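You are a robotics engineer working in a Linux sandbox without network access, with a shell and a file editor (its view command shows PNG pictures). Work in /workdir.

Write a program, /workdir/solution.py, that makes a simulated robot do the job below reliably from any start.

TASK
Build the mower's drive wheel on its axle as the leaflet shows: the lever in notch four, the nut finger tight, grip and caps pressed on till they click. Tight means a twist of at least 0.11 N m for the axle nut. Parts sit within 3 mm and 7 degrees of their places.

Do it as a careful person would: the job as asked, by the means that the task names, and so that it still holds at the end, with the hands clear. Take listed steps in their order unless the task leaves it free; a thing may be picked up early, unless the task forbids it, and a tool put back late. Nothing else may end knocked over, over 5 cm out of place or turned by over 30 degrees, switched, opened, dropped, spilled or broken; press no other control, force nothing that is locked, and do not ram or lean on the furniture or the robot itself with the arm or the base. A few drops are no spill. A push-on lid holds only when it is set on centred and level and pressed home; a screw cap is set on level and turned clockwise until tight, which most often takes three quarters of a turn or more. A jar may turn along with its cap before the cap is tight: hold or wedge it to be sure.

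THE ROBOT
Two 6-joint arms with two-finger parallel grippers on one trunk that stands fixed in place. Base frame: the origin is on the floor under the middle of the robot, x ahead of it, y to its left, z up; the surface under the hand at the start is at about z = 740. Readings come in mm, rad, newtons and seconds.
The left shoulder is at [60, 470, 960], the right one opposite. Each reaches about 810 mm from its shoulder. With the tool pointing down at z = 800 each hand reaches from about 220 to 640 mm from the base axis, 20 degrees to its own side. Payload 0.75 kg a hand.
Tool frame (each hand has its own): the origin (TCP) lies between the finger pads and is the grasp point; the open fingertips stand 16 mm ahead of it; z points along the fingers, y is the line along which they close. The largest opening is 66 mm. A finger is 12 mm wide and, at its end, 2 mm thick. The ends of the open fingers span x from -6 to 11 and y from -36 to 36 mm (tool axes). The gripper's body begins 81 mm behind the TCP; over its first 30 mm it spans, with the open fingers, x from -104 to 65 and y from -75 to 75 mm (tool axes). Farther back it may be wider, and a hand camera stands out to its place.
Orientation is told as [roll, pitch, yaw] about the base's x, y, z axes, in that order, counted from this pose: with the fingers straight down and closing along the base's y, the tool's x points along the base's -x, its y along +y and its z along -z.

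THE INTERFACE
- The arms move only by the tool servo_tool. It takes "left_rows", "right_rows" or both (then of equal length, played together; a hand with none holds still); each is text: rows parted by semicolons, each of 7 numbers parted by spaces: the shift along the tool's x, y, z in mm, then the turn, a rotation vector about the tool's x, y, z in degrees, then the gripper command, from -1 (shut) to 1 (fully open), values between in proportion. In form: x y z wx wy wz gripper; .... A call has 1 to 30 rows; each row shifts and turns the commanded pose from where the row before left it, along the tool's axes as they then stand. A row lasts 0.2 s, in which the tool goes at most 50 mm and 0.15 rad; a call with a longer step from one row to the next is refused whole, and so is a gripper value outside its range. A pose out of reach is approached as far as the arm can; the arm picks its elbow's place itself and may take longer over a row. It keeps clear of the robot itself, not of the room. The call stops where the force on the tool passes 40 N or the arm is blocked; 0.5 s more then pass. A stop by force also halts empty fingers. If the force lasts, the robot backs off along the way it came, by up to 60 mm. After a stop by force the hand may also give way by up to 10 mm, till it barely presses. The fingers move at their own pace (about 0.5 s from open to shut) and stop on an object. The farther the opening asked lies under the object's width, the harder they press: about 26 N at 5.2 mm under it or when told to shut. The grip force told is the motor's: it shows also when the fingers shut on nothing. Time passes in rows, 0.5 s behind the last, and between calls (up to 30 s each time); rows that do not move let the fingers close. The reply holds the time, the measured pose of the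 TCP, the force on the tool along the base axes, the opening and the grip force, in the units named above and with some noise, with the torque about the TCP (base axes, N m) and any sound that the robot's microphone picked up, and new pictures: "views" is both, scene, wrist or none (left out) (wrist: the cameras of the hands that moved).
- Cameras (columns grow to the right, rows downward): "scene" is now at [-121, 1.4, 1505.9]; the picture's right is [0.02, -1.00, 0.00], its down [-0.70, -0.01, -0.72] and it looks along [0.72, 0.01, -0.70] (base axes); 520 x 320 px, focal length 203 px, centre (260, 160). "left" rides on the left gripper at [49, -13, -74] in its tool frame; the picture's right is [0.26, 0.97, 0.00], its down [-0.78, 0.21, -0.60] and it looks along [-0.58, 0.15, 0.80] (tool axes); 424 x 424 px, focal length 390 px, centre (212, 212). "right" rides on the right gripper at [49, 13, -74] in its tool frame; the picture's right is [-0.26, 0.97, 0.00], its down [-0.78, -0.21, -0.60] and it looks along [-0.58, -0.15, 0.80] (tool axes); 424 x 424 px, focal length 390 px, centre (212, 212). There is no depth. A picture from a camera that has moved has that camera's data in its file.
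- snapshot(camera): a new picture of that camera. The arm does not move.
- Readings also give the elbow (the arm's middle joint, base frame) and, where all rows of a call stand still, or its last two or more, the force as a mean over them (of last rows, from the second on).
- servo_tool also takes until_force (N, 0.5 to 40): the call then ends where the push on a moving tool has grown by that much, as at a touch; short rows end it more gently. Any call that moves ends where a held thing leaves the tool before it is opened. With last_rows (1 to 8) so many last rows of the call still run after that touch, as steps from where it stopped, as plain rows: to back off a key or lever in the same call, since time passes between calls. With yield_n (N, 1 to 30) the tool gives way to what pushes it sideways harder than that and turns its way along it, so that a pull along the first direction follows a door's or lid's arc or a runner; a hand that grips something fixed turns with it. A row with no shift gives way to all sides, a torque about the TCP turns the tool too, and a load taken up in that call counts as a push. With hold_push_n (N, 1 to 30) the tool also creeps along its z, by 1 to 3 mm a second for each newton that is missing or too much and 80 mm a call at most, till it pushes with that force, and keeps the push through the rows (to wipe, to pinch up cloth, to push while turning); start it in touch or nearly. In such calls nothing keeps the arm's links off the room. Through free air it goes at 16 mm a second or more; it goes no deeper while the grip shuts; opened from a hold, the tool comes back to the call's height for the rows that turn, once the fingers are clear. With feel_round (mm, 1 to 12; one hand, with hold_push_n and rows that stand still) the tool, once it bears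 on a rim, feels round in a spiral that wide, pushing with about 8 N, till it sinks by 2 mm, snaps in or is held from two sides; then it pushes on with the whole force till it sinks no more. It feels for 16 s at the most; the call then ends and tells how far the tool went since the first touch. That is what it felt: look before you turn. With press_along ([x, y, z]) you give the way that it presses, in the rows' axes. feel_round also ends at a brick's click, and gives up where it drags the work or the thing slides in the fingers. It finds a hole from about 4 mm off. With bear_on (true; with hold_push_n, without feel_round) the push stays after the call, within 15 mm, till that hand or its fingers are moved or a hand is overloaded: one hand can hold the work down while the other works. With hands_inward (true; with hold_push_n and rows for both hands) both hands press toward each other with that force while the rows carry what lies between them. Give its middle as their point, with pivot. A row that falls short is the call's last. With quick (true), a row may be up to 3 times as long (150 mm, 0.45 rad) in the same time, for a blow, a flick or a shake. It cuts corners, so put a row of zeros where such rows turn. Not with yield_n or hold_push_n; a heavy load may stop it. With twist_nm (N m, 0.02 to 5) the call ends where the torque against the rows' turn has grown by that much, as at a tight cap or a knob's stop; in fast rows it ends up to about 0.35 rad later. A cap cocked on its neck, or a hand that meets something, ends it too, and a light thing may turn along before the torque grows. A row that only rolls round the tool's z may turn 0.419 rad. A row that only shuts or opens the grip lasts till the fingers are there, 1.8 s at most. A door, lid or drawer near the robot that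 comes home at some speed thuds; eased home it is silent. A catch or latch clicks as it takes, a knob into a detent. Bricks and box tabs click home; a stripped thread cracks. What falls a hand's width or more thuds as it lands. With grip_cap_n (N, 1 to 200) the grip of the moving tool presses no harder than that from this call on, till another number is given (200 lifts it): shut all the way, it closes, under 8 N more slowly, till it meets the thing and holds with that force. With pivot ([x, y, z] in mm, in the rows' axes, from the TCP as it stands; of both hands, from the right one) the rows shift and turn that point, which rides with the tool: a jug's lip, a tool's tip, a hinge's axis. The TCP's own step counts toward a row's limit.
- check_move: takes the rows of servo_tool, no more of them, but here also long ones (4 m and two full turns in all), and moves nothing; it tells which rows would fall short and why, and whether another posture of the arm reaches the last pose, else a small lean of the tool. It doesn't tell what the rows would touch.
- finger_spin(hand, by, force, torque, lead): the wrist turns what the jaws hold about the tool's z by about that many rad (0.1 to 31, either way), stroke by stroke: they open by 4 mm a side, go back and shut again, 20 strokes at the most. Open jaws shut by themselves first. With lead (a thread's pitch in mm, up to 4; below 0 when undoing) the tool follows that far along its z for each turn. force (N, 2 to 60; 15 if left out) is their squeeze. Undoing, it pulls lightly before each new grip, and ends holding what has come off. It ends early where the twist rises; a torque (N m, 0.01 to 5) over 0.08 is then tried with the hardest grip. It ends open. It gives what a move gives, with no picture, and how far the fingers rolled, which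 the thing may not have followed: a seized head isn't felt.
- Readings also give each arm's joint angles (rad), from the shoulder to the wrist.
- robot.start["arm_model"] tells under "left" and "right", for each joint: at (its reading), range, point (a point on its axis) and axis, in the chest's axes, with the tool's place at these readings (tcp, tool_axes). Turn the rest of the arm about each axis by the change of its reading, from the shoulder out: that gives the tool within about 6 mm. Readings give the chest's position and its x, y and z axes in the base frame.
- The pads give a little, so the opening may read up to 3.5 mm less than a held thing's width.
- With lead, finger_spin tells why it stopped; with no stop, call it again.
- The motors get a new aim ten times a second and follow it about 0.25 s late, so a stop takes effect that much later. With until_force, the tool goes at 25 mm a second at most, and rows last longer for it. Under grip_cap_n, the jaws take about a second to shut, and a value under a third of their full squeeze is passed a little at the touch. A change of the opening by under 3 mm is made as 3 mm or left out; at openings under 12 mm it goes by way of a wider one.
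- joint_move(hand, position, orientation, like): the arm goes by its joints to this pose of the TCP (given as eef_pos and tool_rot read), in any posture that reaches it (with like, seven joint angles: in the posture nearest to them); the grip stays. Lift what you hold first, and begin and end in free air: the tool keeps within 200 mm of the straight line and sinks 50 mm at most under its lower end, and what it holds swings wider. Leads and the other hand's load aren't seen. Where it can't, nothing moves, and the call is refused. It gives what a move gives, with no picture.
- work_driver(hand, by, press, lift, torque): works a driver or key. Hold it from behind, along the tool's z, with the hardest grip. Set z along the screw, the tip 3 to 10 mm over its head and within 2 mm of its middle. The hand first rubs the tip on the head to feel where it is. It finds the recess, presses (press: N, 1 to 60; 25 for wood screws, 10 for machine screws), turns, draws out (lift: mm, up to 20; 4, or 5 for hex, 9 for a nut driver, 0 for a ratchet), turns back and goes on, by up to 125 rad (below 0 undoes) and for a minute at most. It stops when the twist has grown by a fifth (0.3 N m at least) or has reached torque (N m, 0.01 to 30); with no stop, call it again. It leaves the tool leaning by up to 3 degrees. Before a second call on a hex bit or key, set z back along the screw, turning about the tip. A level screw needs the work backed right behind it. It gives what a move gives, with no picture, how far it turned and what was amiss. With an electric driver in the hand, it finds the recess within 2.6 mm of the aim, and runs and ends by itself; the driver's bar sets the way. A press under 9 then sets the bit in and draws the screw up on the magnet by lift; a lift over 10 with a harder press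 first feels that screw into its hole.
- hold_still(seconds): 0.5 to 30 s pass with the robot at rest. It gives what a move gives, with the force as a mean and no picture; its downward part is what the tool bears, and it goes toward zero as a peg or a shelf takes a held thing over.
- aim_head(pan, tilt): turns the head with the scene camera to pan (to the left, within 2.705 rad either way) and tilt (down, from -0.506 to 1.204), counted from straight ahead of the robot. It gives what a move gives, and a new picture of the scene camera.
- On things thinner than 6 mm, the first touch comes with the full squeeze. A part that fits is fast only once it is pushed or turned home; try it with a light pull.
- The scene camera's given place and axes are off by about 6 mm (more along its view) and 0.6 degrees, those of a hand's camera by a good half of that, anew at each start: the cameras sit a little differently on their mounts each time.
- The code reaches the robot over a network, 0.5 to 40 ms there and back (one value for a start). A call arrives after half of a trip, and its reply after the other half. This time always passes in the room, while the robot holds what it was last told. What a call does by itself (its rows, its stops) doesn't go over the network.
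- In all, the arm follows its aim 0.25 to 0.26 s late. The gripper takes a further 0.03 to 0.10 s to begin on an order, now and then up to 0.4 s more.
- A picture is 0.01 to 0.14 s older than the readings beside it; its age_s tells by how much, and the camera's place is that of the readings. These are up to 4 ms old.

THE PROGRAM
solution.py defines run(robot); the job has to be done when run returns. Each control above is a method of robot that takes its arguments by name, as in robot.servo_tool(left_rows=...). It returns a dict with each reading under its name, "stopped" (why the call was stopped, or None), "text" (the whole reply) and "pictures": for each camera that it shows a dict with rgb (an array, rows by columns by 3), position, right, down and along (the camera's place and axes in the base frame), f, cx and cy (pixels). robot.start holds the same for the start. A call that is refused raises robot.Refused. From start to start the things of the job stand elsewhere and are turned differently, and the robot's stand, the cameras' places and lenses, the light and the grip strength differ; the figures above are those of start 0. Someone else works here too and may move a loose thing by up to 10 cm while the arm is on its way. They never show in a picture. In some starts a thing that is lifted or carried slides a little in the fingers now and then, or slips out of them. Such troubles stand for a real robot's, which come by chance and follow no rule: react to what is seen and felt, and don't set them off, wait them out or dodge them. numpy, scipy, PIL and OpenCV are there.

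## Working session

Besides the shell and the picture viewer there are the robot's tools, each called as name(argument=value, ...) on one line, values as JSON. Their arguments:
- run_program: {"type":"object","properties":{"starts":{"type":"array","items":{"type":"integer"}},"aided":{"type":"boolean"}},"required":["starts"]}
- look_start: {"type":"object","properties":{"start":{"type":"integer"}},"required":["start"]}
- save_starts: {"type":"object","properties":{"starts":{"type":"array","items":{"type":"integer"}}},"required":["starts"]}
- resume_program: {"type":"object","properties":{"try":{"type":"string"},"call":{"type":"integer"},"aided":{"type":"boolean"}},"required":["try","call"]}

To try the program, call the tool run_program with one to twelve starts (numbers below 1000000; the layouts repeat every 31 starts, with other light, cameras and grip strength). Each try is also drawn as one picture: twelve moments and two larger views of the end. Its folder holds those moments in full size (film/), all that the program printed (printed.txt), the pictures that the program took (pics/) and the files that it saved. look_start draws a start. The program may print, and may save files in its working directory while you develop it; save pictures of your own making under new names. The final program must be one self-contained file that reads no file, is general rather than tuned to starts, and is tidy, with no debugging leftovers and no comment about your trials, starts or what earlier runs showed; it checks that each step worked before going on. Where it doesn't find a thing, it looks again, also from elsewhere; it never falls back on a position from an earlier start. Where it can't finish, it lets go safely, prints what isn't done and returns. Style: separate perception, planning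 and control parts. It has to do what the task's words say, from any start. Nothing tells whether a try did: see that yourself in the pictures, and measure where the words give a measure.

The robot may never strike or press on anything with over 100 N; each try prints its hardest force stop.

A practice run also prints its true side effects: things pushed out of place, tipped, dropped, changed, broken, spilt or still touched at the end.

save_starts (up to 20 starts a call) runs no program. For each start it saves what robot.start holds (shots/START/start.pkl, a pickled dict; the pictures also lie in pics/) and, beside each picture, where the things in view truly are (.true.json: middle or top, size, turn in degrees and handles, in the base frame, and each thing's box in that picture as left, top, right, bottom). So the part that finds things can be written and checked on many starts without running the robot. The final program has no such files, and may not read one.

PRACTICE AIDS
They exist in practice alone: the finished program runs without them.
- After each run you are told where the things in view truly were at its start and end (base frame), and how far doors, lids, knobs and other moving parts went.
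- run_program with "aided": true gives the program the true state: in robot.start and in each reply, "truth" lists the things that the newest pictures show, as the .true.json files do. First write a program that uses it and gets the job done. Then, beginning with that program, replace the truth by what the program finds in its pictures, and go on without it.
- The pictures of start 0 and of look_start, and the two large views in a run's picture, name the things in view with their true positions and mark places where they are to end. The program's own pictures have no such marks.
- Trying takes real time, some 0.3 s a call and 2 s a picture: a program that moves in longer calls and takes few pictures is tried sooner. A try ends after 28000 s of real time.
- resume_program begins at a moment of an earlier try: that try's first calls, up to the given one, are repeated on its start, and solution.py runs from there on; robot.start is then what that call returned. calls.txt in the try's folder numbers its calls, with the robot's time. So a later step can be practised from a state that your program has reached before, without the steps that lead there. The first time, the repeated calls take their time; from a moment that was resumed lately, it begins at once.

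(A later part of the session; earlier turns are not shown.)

```bash
cd /workdir && wc -l src/*.py && cat dev/opt.py && cat src/00_head.py src/12_bulk.py src/14_things.py | head -c 24000
```

```text
   122 src/00_head.py
    53 src/05_kin.py
   161 src/10_solids.py
    52 src/12_bulk.py
   216 src/14_things.py
   192 src/20_fit.py
   120 src/25_calib.py
   236 src/30_find.py
   179 src/35_bench.py
   130 src/40_plan.py
   321 src/45_grasp.py
   233 src/50_arm.py
   164 src/60_scout.py
   674 src/70_job.py
  2853 total
PEEK=True
"""Builds the mower's drive wheel on its axle, step by step as the leaflet shows.

Units are mm, rad and N. Poses are 4 x 4 matrices. The parts of this file:
geometry, shapes, perception, planning, control, and the job itself.
"""
import math
import re
from contextlib import suppress
from dataclasses import dataclass, field, replace
from functools import cache, cached_property, partial, reduce

import cv2
import numpy as np
from numpy.lib.stride_tricks import sliding_window_view
from scipy.linalg import block_diag
from scipy.spatial import ConvexHull, cKDTree

TABLE = 740.0
TURN = 2 * math.pi
UP = np.array([0.0, 0.0, 1.0])
HANDS = ("left", "right")


# ====================================================================== geometry

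def norm(v):
    return float(np.linalg.norm(v))


def unit(v):
    v = np.asarray(v, float)
    return v / np.maximum(np.linalg.norm(v, axis=-1, keepdims=True), 1e-12)


def wrap(angle, period=TURN):
    return (angle + period / 2) % period - period / 2


def rotation(vector):
    return cv2.Rodrigues(np.array(vector, float))[0]


def rotvec(R):
    skew = np.array([R[2, 1] - R[1, 2], R[0, 2] - R[2, 0], R[1, 0] - R[0, 1]]) / 2
    sine, cosine = norm(skew), (np.trace(R) - 1) / 2
    if sine < 1e-4 and cosine < 0:
        return cv2.Rodrigues(np.ascontiguousarray(R))[0].ravel()
    return skew * (math.atan2(sine, cosine) / sine if sine > 1e-12 else 1.0)


def turn_about(axis, angle):
    """Rotations about a coordinate axis, for one angle or an array of them."""
    i, j = (axis + 1) % 3, (axis + 2) % 3
    R = np.zeros(np.shape(angle) + (3, 3))
    R[..., axis, axis] = 1
    R[..., i, i] = R[..., j, j] = np.cos(angle)
    R[..., j, i] = np.sin(angle)
    R[..., i, j] = -R[..., j, i]
    return R


turn_x, turn_y, turn_z = (partial(turn_about, axis) for axis in range(3))


def pose(position=(0, 0, 0), R=np.eye(3)):
    T = np.zeros(np.broadcast_shapes(np.shape(position)[:-1], R.shape[:-2]) + (4, 4))
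    T[..., :3, :3], T[..., :3, 3], T[..., 3, 3] = R, position, 1
    return T


def inverse(T):
    return pose(-T[:3, :3].T @ T[:3, 3], T[:3, :3].T)


def carry(T, points):
    shift = T[..., None, :3, 3] if T.ndim > 2 else T[:3, 3]
    return np.asarray(points, float) @ np.swapaxes(T[..., :3, :3], -1, -2) + shift


def nudged(T, step):
    """T shifted by step[:3] and turned about its own origin by step[3:]."""
    return pose(T[:3, 3] + step[:3], rotation(step[3:]) @ T[:3, :3])


def offset(T, origin):
    """The step that takes the pose origin to T."""
    return np.r_[T[:3, 3] - origin[:3, 3], rotvec(T[:3, :3] @ origin[:3, :3].T)]


def shifted(T, shift):
    return pose(T[..., :3, 3] + shift, T[..., :3, :3])


def heading(T):
    return math.atan2(T[1, 0], T[0, 0])


def levelled(T):
    return pose(T[:3, 3], turn_z(heading(T)))


def angle_between(a, b):
    return math.acos(min(1.0, max(-1.0, float(unit(a) @ unit(b)))))


def tilt_of(T):
    return angle_between(T[:3, 2], UP)


def swing(a, b):
    """The shortest rotation that takes direction a to direction b."""
    return rotation(unit(np.cross(a, b)) * angle_between(a, b))


def arc(radius, first, last, count, centre=(0, 0)):
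    angles = np.radians(np.linspace(first, last, count))
    return np.c_[np.cos(angles), np.sin(angles)] * radius + centre


def grid(*axes):
    """All combinations of the values on some axes, as one flat array per axis."""
    return [values.ravel() for values in np.meshgrid(*axes, indexing="ij")]


class Round:
    """The room that an upright disc or ring takes, from the table up to `top`."""

    def __init__(self, radius, top, at=(0, 0), inner=-math.inf):
        self.radius, self.top, self.at, self.inner = radius, top, np.array(at, float), inner

    def placed(self, T):
        at = carry(T, [*self.at, self.top])
        return Round(self.radius, at[2], at[:2], self.inner)

    def gaps(self, points):
        out = np.hypot(points[..., 0] - self.at[0], points[..., 1] - self.at[1])
        return np.maximum(np.maximum(out - self.radius, self.inner - out), points[..., 2] - self.top)


class Block:
    """The room that a convex outline takes, from the table up to `top`, less what some planes cut off."""

    def __init__(self, corners, top, cuts=()):
        self.corners, self.top, self.cuts = np.array(corners, float), top, np.reshape(cuts, (-1, 4))
        self.at = self.corners.mean(0)
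        self.radius = float(np.linalg.norm(self.corners - self.at, axis=1).max())
        self.sides = ConvexHull(self.corners).equations

    def placed(self, T):
        corners = carry(T, np.c_[self.corners, np.full(len(self.corners), self.top)])
        return Block(corners[:, :2], corners[:, 2].max(), self.cuts @ inverse(T))

    def gaps(self, points):
        x, y, z = np.moveaxis(points, -1, 0).copy()
        gaps = reduce(np.maximum, (a * x + b * y + c for a, b, c in self.sides), z - self.top)
        return reduce(np.maximum, (a * x + b * y + c * z + d for a, b, c, d in self.cuts), gaps)


def oblong(x0, x1, y0, y1):
    return [(x0, y0), (x1, y0), (x1, y1), (x0, y1)]


def footprint(bulks, margin, spacing):
    """Points of the plane z = 0 that cover some bulks, widened by a margin."""
    points = []
    for bulk in bulks:
        if isinstance(bulk, Round):
            for radius in np.arange(bulk.radius + margin, 0, -spacing):
                points.append(arc(radius, 0, 360, 2 + math.ceil(TURN * radius / spacing), bulk.at)[1:])
        else:
            low, high = bulk.corners.min(0) - margin, bulk.corners.max(0) + margin
            points.append(np.transpose(grid(*(np.linspace(a, b, 1 + math.ceil((b - a) / spacing))
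                                              for a, b in zip(low, high)))))
    return np.pad(np.vstack(points), ((0, 0), (0, 1)))


# ====================================================================== the things of the job

# The fixture's frame: origin on the table under the axle, x toward the middle notch.
PLATE_TOP, PEG_TOP, SHAFT_STEP, SHAFT_TOP, SHOULDER, AXLE_TOP, SHAFT_X = 18.0, 27.1, 51.6, 57.6, 80.0, 95.2, -42.0
PLATE = np.vstack([arc(119.8, -33.7, 33.7, 9), arc(14.0, 42.2, 114.5, 6, (78.4, 71.0)),
                   arc(25.9, 114.5, 245.5, 13, (-48.1, 0)), arc(14.0, -114.5, -42.2, 6, (78.4, -71.0))])
FOOT = oblong(-91.9, 52.2, -61.9, 61.9)
PEGS = arc(107.9, -40, 40, 6)
FIXTURE = Shape(
    Slab(PLATE, 14.5, PLATE_TOP), Slab(FOOT, 0, 5.7, underside=False),
    *(Turned([(4.95, PLATE_TOP), (4.95, 24.7), (3.4, PEG_TOP), (0, PEG_TOP)], peg) for peg in PEGS),
    Turned([(6.2, PLATE_TOP), (6.2, 78.7), (4.9, SHOULDER), (4.9, 93.5), (3.65, AXLE_TOP), (0, AXLE_TOP)]),
    Turned([(5.9, PLATE_TOP), (5.9, 50.2), (4.4, SHAFT_STEP), (4.4, 56.4), (3.5, SHAFT_TOP), (0, SHAFT_TOP)],
           (SHAFT_X, 0), faint=(0,)),
    Turned([(13.7, PLATE_TOP), (13.7, 25.5), (10.5, 25.5), (10.5, PLATE_TOP)], (SHAFT_X, 0), faint=(3,)))
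FIXTURE_BULK = [Block(PLATE, PLATE_TOP), Block(FOOT, 10), Round(6.3, AXLE_TOP), Round(6, SHAFT_TOP, (SHAFT_X, 0)),
                Round(13.8, 25.5, (SHAFT_X, 0)), *(Round(5, PEG_TOP, peg) for peg in PEGS)]
# Far to the sides the table is not searched, so anything may stand there.
OFF_LIMITS = [Block(oblong(620, 1200, -250, 450), 90), Block(oblong(-1200, -620, -250, 450), 90)]
# The leaflet's board leans back from the middle of its lower edge.
BOARD = np.array([(-210, 0, 0), (210, 0, 0), (210, 152, 266), (-210, 152, 266)], float)
BOARD_BULK = Block(oblong(-222, 222, -16, 210), 270, [(0, -0.868, 0.496, -14)])
OWN_STAND = [Block(oblong(-300, 187, -650, 650), 836), Round(65, 1020, (60, 470)), Round(65, 1020, (60, -470))]

OPENING = 66.0
# Cross sections of a finger in the tool's frame: z, the span of x, and the span of y outside the opening.
FINGER = ((16.3, -1.9, 8.2, 0, 1.8), (-40, -21.6, 19.6, 5.2, 25.7), (-50, -25, 23.5, 6, 27), (-62, -25, 23.5, 7, 27))


def finger_shape(opening):
    return Shape(*(Wedge([(x, side * (opening / 2 + y), z) for z, x0, x1, y0, y1 in FINGER
                          for x in (x0, x1) for y in (y0, y1)]) for side in (-1, 1)))


@dataclass(eq=False)
class Kind:
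    """A kind of part. Its frame has the origin in the middle of its underside as built in, and z along its bore."""
    name: str
    shape: Shape
    radius: float
    height: float
    level: float              # the height of the edges that show best from above
    tint: tuple               # least and most red, least and most blue, against the table's colour
    width: float              # across the place where it is held
    low: float                # how far down the fingertips may come
    at: float = 0.0           # where along x it is held
    sides: int = 0            # from how many sides it can be held; 0 for any
    period: float = 0.0       # the least turn about z after which it looks the same; 0 if it is round
    reversible: bool = False
    bulk: list = None

    def __post_init__(self):
        self.bulk = self.bulk or [Round(self.radius, self.height)]

    @property
    def keyed(self):
        return self.period == TURN

    @property
    def flat(self):
        return self.height < 4

    @property
    def wide(self):
        return self.radius > 50


@dataclass(eq=False)
class Rest:
    """A way for a part to lie on the table: `frame` is its pose above a point of the table."""
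    kind: Kind
    frame: np.ndarray
    shape: Shape
    level: float
    period: float
    bulk: list
    stays: bool = False       # the bulk is a stand's, which stays when the part is taken
    floor: float = 0.0        # the height of what it lies on, if that is the work itself


def ring(radius, bore, height, chamfer=0.0):
    top = [(radius, height), (bore, height)]
    if chamfer:
        top = [(radius, height - chamfer), (radius - chamfer, height), (bore + chamfer, height), (bore, height - chamfer)]
    return Shape(Turned([(radius, 0), *top, (bore, 0), (radius, 0)], faint=(len(top) + 2,)))


def teeth(count, flank):
    tooth = np.array([(r, -half) for r, half in flank] + list(flank[::-1]))
    return np.vstack([tooth @ turn_z(TURN * i / count)[:2, :2].T for i in range(count)])


GREY, BRASS = (0.05, 0.45, -0.1, 0.35), (0.2, 0.8, -1.2, -0.2)
LEVER_POST, LEVER_THICKNESS = 133.3, 7.6
LEVER = Kind(
    "height lever",
    Shape(Slab(np.vstack([arc(14.05, 40, 320, 17), arc(9.05, -90, 90, 9, (133.7, 0))]), 0, LEVER_THICKNESS, [(0, 0, 6.5)]),
          Turned([(4.4, LEVER_THICKNESS), (4.4, 24.9), (3.6, 25.7), (0, 25.7)], (LEVER_POST, 0))),
    143, 26, 7.6, GREY, width=18.1, low=1.0, at=20, sides=2, period=TURN,
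    bulk=[Round(14, 7.6), Block(oblong(0, 143, -9, 9), 7.6), Round(4.5, 26, (LEVER_POST, 0))])
LEVER_BY_POST = replace(LEVER, width=8.8, low=11, at=LEVER_POST, sides=0)
BUSHING = Kind("bronze bushing", ring(9.87, 6.17, 15.9, 0.7), 10, 16, 16, BRASS, width=20, low=8.5, reversible=True)
SHIELD = Kind(
    "dust shield",
    Shape(Slab(arc(57.1, 0, 352.5, 48), 0, 2, [(SHAFT_X, 0, 10.45), (0, 0, 6.55)]),
          Turned([(10.65, 2), (10.65, 14.6), (6.55, 14.6), (6.55, 0)], faint=(3,))),
    57, 15, 2, GREY, width=21.5, low=4.5, period=TURN, bulk=[Round(57, 2), Round(10.8, 15)])
GRIP = Kind(
    "lever grip",
    Shape(Turned([(4.4, 19), (4.4, 1.2), (5.6, 0), (10, 0), (11.05, 1.05), (11.05, 24), (7, 28.2), (0, 28.2)], faint=(0,))),
    11, 28, 26, (0.15, 0.8, -2, -0.1), width=22, low=9)
BEARING = Kind(
    "ball bearing",
    Shape(Turned([(13.8, 0), (13.8, 8.5), (11.9, 8.5), (8.85, 8.5), (6.55, 8.5), (6.55, 0), (13.8, 0)], faint=(6,))),
    14, 8.7, 8.5, (0.35, 0.9, -0.1, 0.3), width=28, low=3.5, reversible=True)
BRONZE_WASHER = Kind("bronze washer", ring(11.85, 6.45, 2.9), 12, 3, 3, BRASS, width=24, low=-2, reversible=True)
SLEEVE = Kind("spacer sleeve", ring(8.4, 6.45, 19.7), 8.5, 20, 20, (0, 0.33, -0.1, 0.3), width=17, low=9, reversible=True)
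GEAR = Kind(
    "pinion gear", Shape(Slab(teeth(14, [(11.3, 1.3), (13.85, 1.25), (15.6, 0.45)]), 0, 13.9, [(0, 0, 6.2)])),
    15.7, 14, 14, GREY, width=31, low=4, period=TURN / 14, reversible=True)
PINION_CAP = Kind(
    "pinion cap", Shape(Turned([(4.5, 6), (4.5, 0), (8.5, 0), (8.5, 7.4), (7.85, 8.5), (0, 8.5)], faint=(0,))),
    8.5, 8.4, 8, (-0.6, 0.2, 0.3, 1.2), width=17, low=1.8)
WHEEL = Kind(
    "drive wheel",
    Shape(Turned([(87, 0), (93, 6), (93, 34), (87, 41), (61.5, 41), (58, 41), (58, 33), (18.65, 33), (18.65, 45),
                  (14.1, 45), (14.1, 39), (8.9, 39), (8.9, 0)], faint=(0, 1, 2, 3, 12))),
    94, 46, 41, GREY, width=37.3, low=37, bulk=[Round(94, 42, inner=57), Round(94, 35), Round(18.7, 45.5)])
STEEL_WASHER = Kind("steel washer", ring(10.75, 5.65, 2.25), 11, 2.3, 2, GREY, width=22, low=-2.2, reversible=True)
NUT = Kind("axle nut", Shape(Slab(arc(9.6, 0, 300, 6), 0, 9.8, [(0, 0, 5.25)])), 9.8, 10, 10, BRASS,
           width=17, low=1.5, sides=6, period=TURN / 6, reversible=True)
HUB_CAP = Kind(
    "hub cap", Shape(Turned([(19, 30), (19, 0), (22.9, 0), (22.9, 33.6), (19.9, 36.7), (0, 36.7)], faint=(0,))),
    23, 37, 35, (0.7, 3, -0.4, 0.5), width=46, low=23)


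@cache
def upright(kind):
    return Rest(kind, np.eye(4), kind.shape, kind.level, kind.period, kind.bulk)


@cache
def on_side(kind):
    frame = pose((-kind.height / 2, 0, kind.radius), turn_y(math.pi / 2))
    bulk = [Block(oblong(-kind.height / 2, kind.height / 2, -kind.radius, kind.radius), 2 * kind.radius)]
    return Rest(kind, frame, Shape(*kind.shape.solids, frame=frame), kind.radius + 2, TURN, bulk)


def on_stand(kind, neck, peg):
    seat = 14.0
    stand = Turned([(16.9, -seat), (16.9, 3.3 - seat), (neck, 3.3 - seat), (neck, 0), (peg, 0), (peg, 3.7),
                    (peg - 1.05, 5), (0, 5)], faint=(4,))
    frame = pose(seat * UP)
    return Rest(kind, frame, Shape(stand, *kind.shape.solids, frame=frame), seat + kind.height, 0.0,
                [Round(17, 3.5), Round(neck, seat + 5)], stays=True)


LAID_OUT = [upright(kind) for kind in (WHEEL, SHIELD, LEVER, HUB_CAP, BEARING, GEAR, BUSHING, SLEEVE, PINION_CAP, NUT)]
LAID_OUT += [on_side(GRIP), on_stand(BRONZE_WASHER, 8.1, 5.65), on_stand(STEEL_WASHER, 7.45, 4.7)]


@cache
def raised(rest, floor):
    lift = pose(floor * UP)
    return replace(rest, frame=lift @ rest.frame, shape=Shape(*rest.kind.shape.solids, frame=lift @ rest.frame),
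                   level=rest.level + floor, bulk=[bulk.placed(lift) for bulk in rest.bulk], floor=floor)


def ways_to_lie(kinds):
    """How parts may lie that have been moved or have fallen: on the table, the plate, the shield or the wheel."""
    rests = [rest for rest in LAID_OUT if rest.kind in kinds]
    rests += [upright(kind) for kind in (GRIP, BRONZE_WASHER, STEEL_WASHER) if kind in kinds]
    rests += [on_side(kind) for kind in (BUSHING, SLEEVE, HUB_CAP) if kind in kinds]
    return rests + [raised(rest, floor) for rest in rests if not rest.stays and not rest.kind.wide
                    for floor in (PLATE_TOP, 28.0, 63.3, 71.3)]


@dataclass(eq=False)
class Step:
    """One part of the leaflet, with its seat in the fixture's frame."""
    kind: Kind
    seat: np.ndarray
    ledges: tuple             # the heights of its underside at which it meets something unless it is well centred
    key: float = None         # the height at which it meets something unless it is turned right
    tamp: float = None        # the opening with which the fingertips can press it home
    short: float = 0.0        # how far above its seat the fingers let it go
    tight: bool = False       # it goes home only under pressure
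    clicks: bool = False

    @property
    def depth(self):
        """How far above its seat the part is clear of its shaft."""
        return (self.ledges[0] if self.seat[:2, 3].any() else AXLE_TOP) - self.seat[2, 3]


NOTCH_FOUR = turn_z(math.radians(-16))
THREAD_PITCH, FLAT = 1.5, TURN / 6
ON_AXLE, ON_SHAFT = (AXLE_TOP, SHOULDER), (SHAFT_TOP, SHAFT_STEP)
STEPS = [
    Step(LEVER, pose((0, 0, PLATE_TOP), NOTCH_FOUR), ON_AXLE, key=PEG_TOP),
    Step(BUSHING, pose((SHAFT_X, 0, PLATE_TOP)), ON_SHAFT, tamp=14, short=6, tight=True),
    Step(SHIELD, pose((0, 0, 26)), ON_AXLE, key=34),
    Step(GRIP, pose(NOTCH_FOUR @ (LEVER_POST, 0, 26)), (44,), tamp=0, short=1.5, tight=True, clicks=True),
    Step(BEARING, pose((0, 0, 41)), ON_AXLE, tamp=19, short=34, tight=True),
    Step(BRONZE_WASHER, pose((SHAFT_X, 0, 34)), ON_SHAFT, tamp=16, short=1),
    Step(SLEEVE, pose((0, 0, 50)), ON_AXLE, short=1),
    Step(GEAR, pose((SHAFT_X, 0, 37)), ON_SHAFT),
    Step(PINION_CAP, pose((SHAFT_X, 0, SHAFT_STEP)), (SHAFT_TOP,), tamp=0, short=1.5, tight=True, clicks=True),
    Step(WHEEL, pose((0, 0, 30.3)), (AXLE_TOP, 70), key=45),
    Step(BEARING, pose((0, 0, 70)), ON_AXLE, tamp=18, short=5, tight=True),
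    Step(STEEL_WASHER, pose((0, 0, 80)), (AXLE_TOP,), tamp=14, short=12.5),
    Step(NUT, pose((0, 0, 82.4)), (AXLE_TOP,), short=10),
    Step(HUB_CAP, pose((0, 0, 64)), (75,), tamp=0, short=2, tight=True, clicks=True),
]
```

```bash
cd /workdir && cat src/30_find.py src/35_bench.py | head -c 29000
```

```text
# ====================================================================== perception: finding things

FAINT, DOUBTFUL, SURE = 0.33, 0.45, 0.62


def chroma(rgb):
    """Red and blue against green, which shadows leave nearly unchanged."""
    logs = np.log(rgb.astype(np.float32) + 4)
    return logs[..., (0, 2)] - logs[..., 1:2]


def spot_fixture(view):
    """The fixture's rough pose in a picture of the scene camera, by its red plate; None if it doesn't show."""
    cell, half = 4.0, 36
    x, y = np.meshgrid(np.arange(120, 850, cell), np.arange(-600, 600, cell))
    red = sample(chroma(view.rgb), view.project(np.stack([x, y, np.full_like(x, TABLE + PLATE_TOP)], -1)))[..., 0]
    red = np.clip((red - np.median(red) - 0.1) / 0.25, 0, 1).astype(np.float32)
    foot, best = np.array(FOOT), (0.5, None)
    for angle in np.radians(np.arange(0, 360, 4)):
        plate, below = np.zeros((2, 2 * half + 1, 2 * half + 1), np.uint8)
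        for mask, outline in ((plate, PLATE), (below, foot)):
            cv2.fillPoly(mask, [np.round(outline @ turn_z(angle)[:2, :2].T / cell + half).astype(np.int32)], 1)
        around = cv2.dilate(plate | below, np.ones((7, 7), np.uint8)) - (plate | below)
        score = cv2.filter2D(red, -1, plate / plate.sum() - around / around.sum())
        at = np.unravel_index(np.argmax(score), score.shape)
        if score[at] > best[0]:
            best = score[at], pose([x[at], y[at], TABLE], turn_z(angle))
    return best[1]


def spot_board(view, fixture):
    """The pose of the leaflet's board behind the fixture, by its outline; None if it doesn't show."""
    sides = [line_samples(a, b, 15) for a, b in zip(BOARD, np.roll(BOARD, -1, 0))]
    points, tangents = (np.vstack(column) for column in zip(*sides))
    x, y = grid(np.arange(-200, 201, 5), np.arange(150, 351, 5))
    best = FAINT, None
    for turn in np.radians(np.arange(-21, 22, 1.5)):
        poses = fixture @ pose(np.c_[x, y, 0 * x], turn_z(turn))
        middle = poses[len(poses) // 2]
        ways = direction_bins(view.normals(carry(middle, points), tangents @ middle[:3, :3].T))
        u, v = np.moveaxis(np.clip(view.project(carry(poses, points)), 0, view.size - 1).astype(int), -1, 0)
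        scores = view.edge_maps[ways, v, u].mean(1)
        if scores.max() > best[0]:
            best = scores.max(), poses[np.argmax(scores)]
    note("  board", best[0])  #D
    return best[1]


def fit_fixture(view, T, reach):
    """The fixture's pose in a hand's picture, where it shows up to `reach` pixels from T."""
    fits = []
    for angle in (0, -0.07, 0.07) if reach > 30 else (0,):
        start = seek(view, FIXTURE, nudged(T, np.r_[0, 0, 0, 0, 0, angle]), reach)
        fits.append(fit_edges(view, FIXTURE, start, weights(10, 10, 10, 0.05, 0.05, 0.05), reaches=(9, 6, 4, 3, 2, 1.5)))
    return max(fits, key=lambda fit: fit.support)


class Overhead:
    """A hand's picture laid flat as if seen from straight above, in cells of 1 mm, to search it for outlines."""

    SPAN, BORDER, UNSEEN = 460, 150, 0.1

    def __init__(self, view):
        self.view, self.levels = view, {}
        self.corner = view.on_level(view.centre, TABLE)[:2] - self.SPAN / 2

    def maps(self, level):
        level = 4 * round(level / 4)
        if level not in self.levels:
            x, y = np.meshgrid(*(start + np.arange(self.SPAN) for start in self.corner))
            pixels = self.view.project(np.stack([x, y, np.full_like(x, TABLE + level)], -1))
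            maps = edge_maps(sample(self.view.tone, pixels))
            maps[:, sample(self.view.openness, pixels) < 5] = self.UNSEEN
            self.levels[level] = np.pad(maps, ((0, 0), (self.BORDER,) * 2, (self.BORDER,) * 2),
                                        constant_values=self.UNSEEN)
        return self.levels[level]

    def places(self, rest, count, least=0.22):
        """The poses at which the picture matches the part's outline best."""
        maps, scores, outlines = self.maps(rest.level), [], outlines_of(rest)
        for _, cells, ways in outlines:
            scores.append(sum(maps[way, y:y + self.SPAN:2, x:x + self.SPAN:2]
                              for (x, y), way in zip(cells + self.BORDER, ways)) / len(ways))
        score, turn = np.max(scores, axis=0), np.argmax(scores, axis=0)
        found = []
        while len(found) < count and score.max() > least:
            y, x = np.unravel_index(np.argmax(score), score.shape)
            found.append(pose([*(self.corner + (2 * x, 2 * y)), TABLE], turn_z(outlines[turn[y, x]][0])))
            cv2.circle(score, (int(x), int(y)), int(rest.kind.radius), 0, -1)
        return found


@cache
def outlines_of(rest):
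    """For each of a part's distinct turns: the cells of its outline from above, and their normals' directions."""
    eye = np.array([0.1, 0, 5000])
    points, tangents = rest.shape.edges(np.eye(4), eye, 1.0)
    shown = np.isinf(rest.shape.hit(np.eye(4), points, unit(eye - points)))
    shown &= (abs(points[:, 2] - rest.level) < 4.5) & (abs(tangents[:, 2]) < 0.9)
    thin = np.flatnonzero(shown)[::1 + shown.sum() // 90]
    points, normals = points[thin], np.cross(tangents[thin], UP)
    arc_step = 9.0 if rest.kind.wide else 3.0
    count = max(1, math.ceil(rest.period * np.linalg.norm(points[:, :2], axis=1).max() / arc_step))
    return [(angle, np.round(points @ turn_z(angle).T)[:, :2].astype(int), direction_bins(normals @ turn_z(angle).T))
            for angle in np.arange(count) * rest.period / count]


def table_tint(view):
    tints = chroma(view.rgb[::4, ::4])[view.openness[::4, ::4] > 3]
    green = tints[(tints[:, 0] < -0.06) & (tints[:, 1] < 0.05)]
    return np.median(green, axis=0) if len(green) > 300 else np.array([-0.35, -0.18])


def shows_table(view, points):
    """Which points show the table's green, and which of them are in the open at all."""
    pixels = view.project(points)
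    tint = chroma(sample(view.rgb, pixels)) - table_tint(view)
    in_open = sample(view.openness, pixels) > 4
    return in_open & (abs(tint) < (0.16, 0.2)).all(-1), in_open


def covered_colours(view, kind, T, bodies=()):
    """The colours of some of the pixels that a part would cover."""
    pixels = np.clip(view.project(carry(T, kind.shape.edges(T, view.eye, 3.0)[0])), 0, view.size)
    pixels = np.transpose(grid(*np.linspace(pixels.min(0), pixels.max(0), 24).T))
    rays = view.rays(pixels)
    depth = kind.shape.hit(T, view.eye, rays)
    shown = np.isfinite(depth) & (sample(view.openness, pixels) > 2)
    for shape, place in bodies:
        shown &= shape.hit(place, view.eye, rays) > depth - 1
    return sample(view.rgb, pixels)[shown]


def off_colour(view, kind, T):
    """How far the colour of the pixels that a part would cover is from the part's."""
    colours = covered_colours(view, kind, T)
    if len(colours) < 10:
        return 1.0
    tint = chroma(colours.mean(0)) - table_tint(view)
    least, most = np.reshape(kind.tint, (2, 2)).T
    return norm(tint - np.clip(tint, least, most))


def seal_evidence(view, kind, T, bodies):
    """Rings on one axle have much the same edges; but a bearing shows its red seal, and the steel washer hides it."""
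    telling = kind is BEARING or kind is STEEL_WASHER and T[2, 3] < TABLE + SHOULDER + 2.5
    colours = covered_colours(view, kind, T, bodies) if telling else []
    if len(colours) < 10:
        return 0.0
    red = np.mean(chroma(colours)[:, 0] - table_tint(view)[0] > 0.7)
    return np.interp(red, (0.03, 0.18), (-0.3, 0)) if kind is BEARING else np.interp(red, (0.08, 0.2), (0.1, -0.2))


def turned_to_hole(view, T):
    """The shield at T, turned to where the picture shows its outer hole; None if that doesn't show."""
    angles, turns = np.radians(np.arange(0, 360, 15)), np.radians(np.arange(0, 360, 1.5))
    outward = np.c_[np.cos(angles), np.sin(angles), 0 * angles]
    poses = T @ pose(R=turn_z(turns))
    points = carry(poses, 10.45 * outward + (SHAFT_X, 0, 2)).reshape(-1, 3)
    tangents = (np.cross(UP, outward) @ np.swapaxes(poses[:, :3, :3], 1, 2)).reshape(-1, 3)
    pixels = view.project(points)
    u, v = np.clip(pixels, 0, view.size - 1).astype(int).T
    match = view.edge_maps[direction_bins(view.normals(points, tangents)), v, u] * (view.openness[v, u] > 2)
    match = match.reshape(len(turns), -1).mean(1)
    best = np.argmax(match)
    rival = match[abs(wrap(turns - turns[best])) > 0.3].max()
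    note("    hole", round(match[best], 2), round(rival, 2), round(57.3 * wrap(turns[best])))  #D
    return poses[best] if match[best] > max(0.2, 1.6 * rival) else None


def green_around(view, rest, T):
    """The share of a part's near surroundings that shows the table."""
    points = carry(T, footprint(rest.bulk, 9, 8.0))
    points = points[np.min([bulk.placed(T).gaps(points) for bulk in rest.bulk], axis=0) > 5]
    green, in_open = shows_table(view, points[view.unhidden(points, [(rest.shape, T)])])
    return (green.sum() + 2) / (in_open.sum() + 2)


@dataclass(eq=False)
class Find:
    """A part as one picture shows it."""
    rest: Rest
    view: HandView
    fit: Fit
    score: float = 0.0

    def is_like(self, other):
        return other.rest is self.rest and norm((other.fit.pose - self.fit.pose)[:3, 3]) < 10

    @property
    def bulk(self):
        return [bulk.placed(self.fit.pose) for bulk in self.rest.bulk]


def examine(view, rest, T, reach=5, bodies=(), least_share=0.7):
    """How well a picture bears out a part lying within `reach` pixels of T."""
    seen, top = (carry(place, rest.level * UP) for place in (seek(view, rest.shape, T, reach, bodies, stride=1), T))
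    start = shifted(T, view.on_level(view.project(seen), top[2]) - top)
    refine = partial(fit_edges, view, rest.shape, prior=weights(3, 3, 1, 0.01, 0.01, 0.15), bodies=bodies,
                     reaches=(5, 3, 2, 1.5) if rest.kind.wide else (2.5, 1.5))
    fit = refine(start)
    if fit.support < FAINT:
        return Find(rest, view, fit)
    turned = turned_to_hole(view, fit.pose) if rest.kind is SHIELD else fit.pose
    if rest.kind is SHIELD and turned is not None:
        fit = refine(turned)
    score = (fit.support - off_colour(view, rest.kind, fit.pose @ rest.frame)
             - 0.5 * max(0, least_share - share_in_sight(view, rest.shape, fit.pose, bodies))
             - (0.05 if rest.floor else 0.5 * max(0, 0.5 - green_around(view, rest, fit.pose))))
    return Find(rest, view, fit, score if turned is not None else min(score, DOUBTFUL + 0.06))


def search(view, rests):
    overhead = Overhead(view)
    finds = [examine(view, rest, T) for rest in rests for T in overhead.places(rest, 2 if rest.kind.wide else 5)]
    return [find for find in finds if find.score > DOUBTFUL]


def has_room(find, taken):
    """Whether a find keeps off the room already taken; one that is raised must also have something under it."""
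    floor = find.rest.floor
    below, level, above = (min(bulk.gaps(carry(find.fit.pose, (floor + rise) * UP)) for bulk in taken) for rise in (-1, 0, 9))
    return below < 0 and above > 4 if floor else level > 4


def best_finds(finds, wanted, taken):
    """The best finds of the wanted kinds that keep off each other and off the room already taken."""
    chosen, wanted, taken = [], list(wanted), list(taken)
    for find in sorted(finds, key=lambda find: -find.score - 0.15 * find.rest.kind.wide):
        if find.rest.kind in wanted and has_room(find, taken):
            chosen.append(find)
            wanted.remove(find.rest.kind)
            taken += find.bulk
    return chosen


# ====================================================================== perception: what is where

class Part:
    """A loose part."""

    def __init__(self, rest, T):
        self.kind, self.rest = rest.kind, rest
        self.mark = Mark(pose((*T[:2, 3], TABLE), turn_z(heading(T))))
        self.failed_grasps = []

    @property
    def pose(self):
        return self.mark.pose @ self.rest.frame

    @property
    def lying(self):
        return bool(self.rest.frame[2, 2] < 0.5)

    @property
    def middle(self):
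        return carry(self.mark.pose, (0, 0, self.rest.level))

    @property
    def bulk(self):
        return [bulk.placed(self.mark.pose) for bulk in self.rest.bulk]


class Bench:
    """The fixture with what is built on it, the loose parts, and the stretch of table known to be there.

    `built` holds, for each step whose part is on its shaft, that part's pose in the fixture's frame.
    """

    CELL = 20.0

    def __init__(self, gauges, fixture, board):
        self.survey = Survey(gauges)
        self.fixture = Mark(fixture, weights(15, 15, 0.1, 0.0005, 0.0005, 0.1))
        self.board = board
        self.parts, self.stands, self.built = [], [], {}
        x, y = grid(np.arange(-210, 351, self.CELL), np.arange(-520, 521, self.CELL))
        cells = fixture[:3, 3] + np.c_[x, y, 0 * x]
        self.cells = cells[(np.min([bulk.gaps(cells) for bulk in self.obstacles()], axis=0) > 0) & (cells[:, 0] < 780)]
        self.is_table = np.zeros(len(self.cells), bool)

    def obstacles(self, *without):
        """The room that everything takes, but for some parts or steps.

        The board was seen by the scene camera alone, and is as far off as the fixture was in that picture.
        """
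        frame = self.fixture.pose
        board = shifted(self.board, (frame - self.fixture.expected)[:3, 3])
        bulks = OWN_STAND + [BOARD_BULK.placed(board)] + [bulk.placed(frame) for bulk in FIXTURE_BULK + OFF_LIMITS]
        bulks += [bulk.placed(frame @ T) for step, T in self.built.items() if step not in without
                  for bulk in step.kind.bulk]
        return bulks + [bulk for part in self.parts + self.stands if part not in without for bulk in part.bulk]

    def assembly(self, *without):
        """The built parts as bodies that may hide something."""
        return [(step.kind.shape, self.fixture.pose @ T) for step, T in self.built.items() if step not in without]

    def bodies(self, without=None):
        return [(FIXTURE, self.fixture.pose), *self.assembly(without),
                *((part.rest.shape, part.mark.pose) for part in self.parts if part is not without
                  and part.kind.height > 30)]

    def missing(self):
        kinds = [step.kind for step in STEPS if step not in self.built]
        for part in self.parts:
            if part.kind in kinds:
                kinds.remove(part.kind)
        return kinds

    def seat(self, step):
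        """A step's seat in the fixture's frame; the grip goes where the lever has truly come to lie."""
        if step.kind is GRIP:
            return pose((*carry(self.built[STEPS[0]], (LEVER_POST, 0, 0))[:2], step.seat[2, 3]))
        return step.seat

    def sight_fixture(self, view, at_work, in_hand=()):
        """The fixture's pose as this picture has it; once the wheel is home and hides it, the wheel tells."""
        wheel = [step for step in self.built if step.kind is WHEEL and step is not at_work]
        shape = Shape(*FIXTURE.solids, *(Placed(WHEEL.shape, self.built[step]) for step in wheel))
        fit = fit_edges(view, shape, self.fixture.pose, weights(0.5, 0.5, 0.3, 0.002, 0.002, 0.003),
                        bodies=[*self.assembly(*wheel), *in_hand])
        note("  fixture", round(fit.support, 2), fit.count, offset(fit.pose, self.fixture.pose) * (1, 1, 1, 57, 57, 57))  #D
        return fit.pose if fit.support > 0.5 and fit.count > 60 else self.fixture.pose

    def note_table(self, view):
        self.is_table |= shows_table(view, self.cells)[0] & in_good_sight(view.camera, view, self.cells)

    def note(self, part, find):
        self.survey.add(find.view, part.mark, find.fit, min(80, 2 * part.kind.radius))

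    def admit(self, find, others=()):
        part = Part(find.rest, find.fit.pose)
        self.parts.append(part)
        for other in {find, *others}:
            gap = offset(other.fit.pose, find.fit.pose)
            if other.rest is find.rest and norm(gap[:3]) < 5 and (abs(gap[5]) < 0.1 or not find.rest.period):
                self.note(part, other)
        self.is_table |= np.min([bulk.gaps(self.cells) for bulk in part.bulk], axis=0) < self.CELL
        return part

    def remove(self, part, taken=False):
        self.parts.remove(part)
        if part.rest.stays and taken:
            self.stands.append(part)

    def confirm(self, part, view, reach=8):
        """Whether the picture shows the part where it was; if so, the picture refines its place."""
        find = examine(view, part.rest, part.mark.pose, reach, self.bodies(part), least_share=0.2)
        note('  confirm', round(find.fit.support, 2), round(find.score, 2), offset(find.fit.pose, part.mark.pose)[:3])  #D
        show(view, [(part.rest.shape, find.fit.pose)])  #D
        moved = offset(find.fit.pose, part.mark.pose)
        if find.score < np.interp(norm(moved[:3]), (2, 4), (FAINT, DOUBTFUL + 0.05)):
            return False
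        if part.kind.keyed and abs(moved[5]) > 0.2:
            return False
        self.note(part, find)
        self.survey.solve()
        return True


def in_good_sight(camera, view, cells):
    """Which cells of the table a camera at this pose shows well, if its fingers stand as in `view`."""
    local = carry(inverse(camera), cells)
    depth, away = np.maximum(local[:, 2], 1), np.linalg.norm(local, axis=1)
    open_by = sample(view.openness, local[:, :2] / depth[:, None] * view.focal + view.centre)
    return (open_by > 18 * view.focal / depth) & (away < 430) & (camera[2, 3] - TABLE > 0.64 * away)


def fit_held(view, kind, expected, bodies=()):
    """The pose of a part in the fingers; it may have slid, or tipped about the line on which they close."""
    frame = block_diag(*[view.tool[:3, :3]] * 2)
    prior = frame @ weights(1.2, 0.6, 1.2, 0.015, 0.03, 0.015) @ frame.T
    pivot = view.tool @ pose((3, 0, 14))
    own_turn = np.r_[0, 0, 0, expected[:3, 2]]
    if kind.period and kind is not NUT:
        prior -= 0.98 * np.outer(prior @ own_turn, prior @ own_turn) / (own_turn @ prior @ own_turn)
    best = fit_edges(view, kind.shape, expected, prior, bodies=bodies, reaches=(8, 5, 3, 2, 1.5))
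    for enough, tips in ((SURE, [0, -8, 8, -18, 18, -30, 30]), (DOUBTFUL, [-42, 42, -54, 54, -66, 66, -80, 80])):
        for tip in np.radians(tips if best.support < enough else []):
            start = seek(view, kind.shape, pivot @ pose(R=turn_y(tip)) @ inverse(pivot) @ expected, 30, bodies)
            fit = fit_edges(view, kind.shape, start, prior / 9, bodies=bodies)
            if fit.support > best.support + 0.04:
                best = fit
    return best


def fit_built(view, kind, seat, highest, bodies):
    """The pose of a part that is on its shaft, anywhere from its seat up to `highest` above it, level or cocked."""
    turns = np.arange(4) * kind.period / 4 if kind.period and not kind.keyed else [0.0]
    rises, best = np.arange(0, highest + 1, 2.0), Fit(seat)
    level = [[shifted(seat, rise * UP) @ pose(R=turn_z(turn)) for turn in turns] for rise in rises]
    middle = pose(kind.height * UP * (0.9 if kind is WHEEL else 0.5))
    angles = [0.11] if kind.wide else [0.25] + [0.8] * kind.flat
    tilts = [middle @ pose(R=rotation((*axis, 0))) @ inverse(middle) for angle in angles for axis in arc(angle, 0, 315, 8)]
    cocked = [[shifted(seat, rise * UP) @ tilt for tilt in tilts] for rise in rises[1::2]]
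    for groups, spread, handicap in ((level, 0.4, 0), (cocked, 1.2, 0.07)):
        prior = weights(spread, spread, 3, 0.06, 0.06, 0.1)
        for starts in groups:
            if best.support > SURE + 0.08 - handicap:
                break
            for start in starts:
                fit = fit_edges(view, kind.shape, start, prior, bodies=bodies,
                                reaches=(9, 6, 3, 1.5) if kind.wide and handicap else (4, 2.5, 1.5))
                if fit.support - handicap > best.support + 0.02:
                    best = replace(fit, support=fit.support - handicap)
    return best


def fit_nut(view, T, bodies):
    """The pose of the nut, level on its thread at about T and turned any way."""
    fits = [fit_edges(view, NUT.shape, T @ pose(R=turn_z(turn)), weights(0.5, 0.5, 0.8, 0.003, 0.003, 0.2),
                      bodies=bodies) for turn in (0, FLAT / 3, -FLAT / 3)]
    return max(fits, key=lambda fit: fit.support)
```

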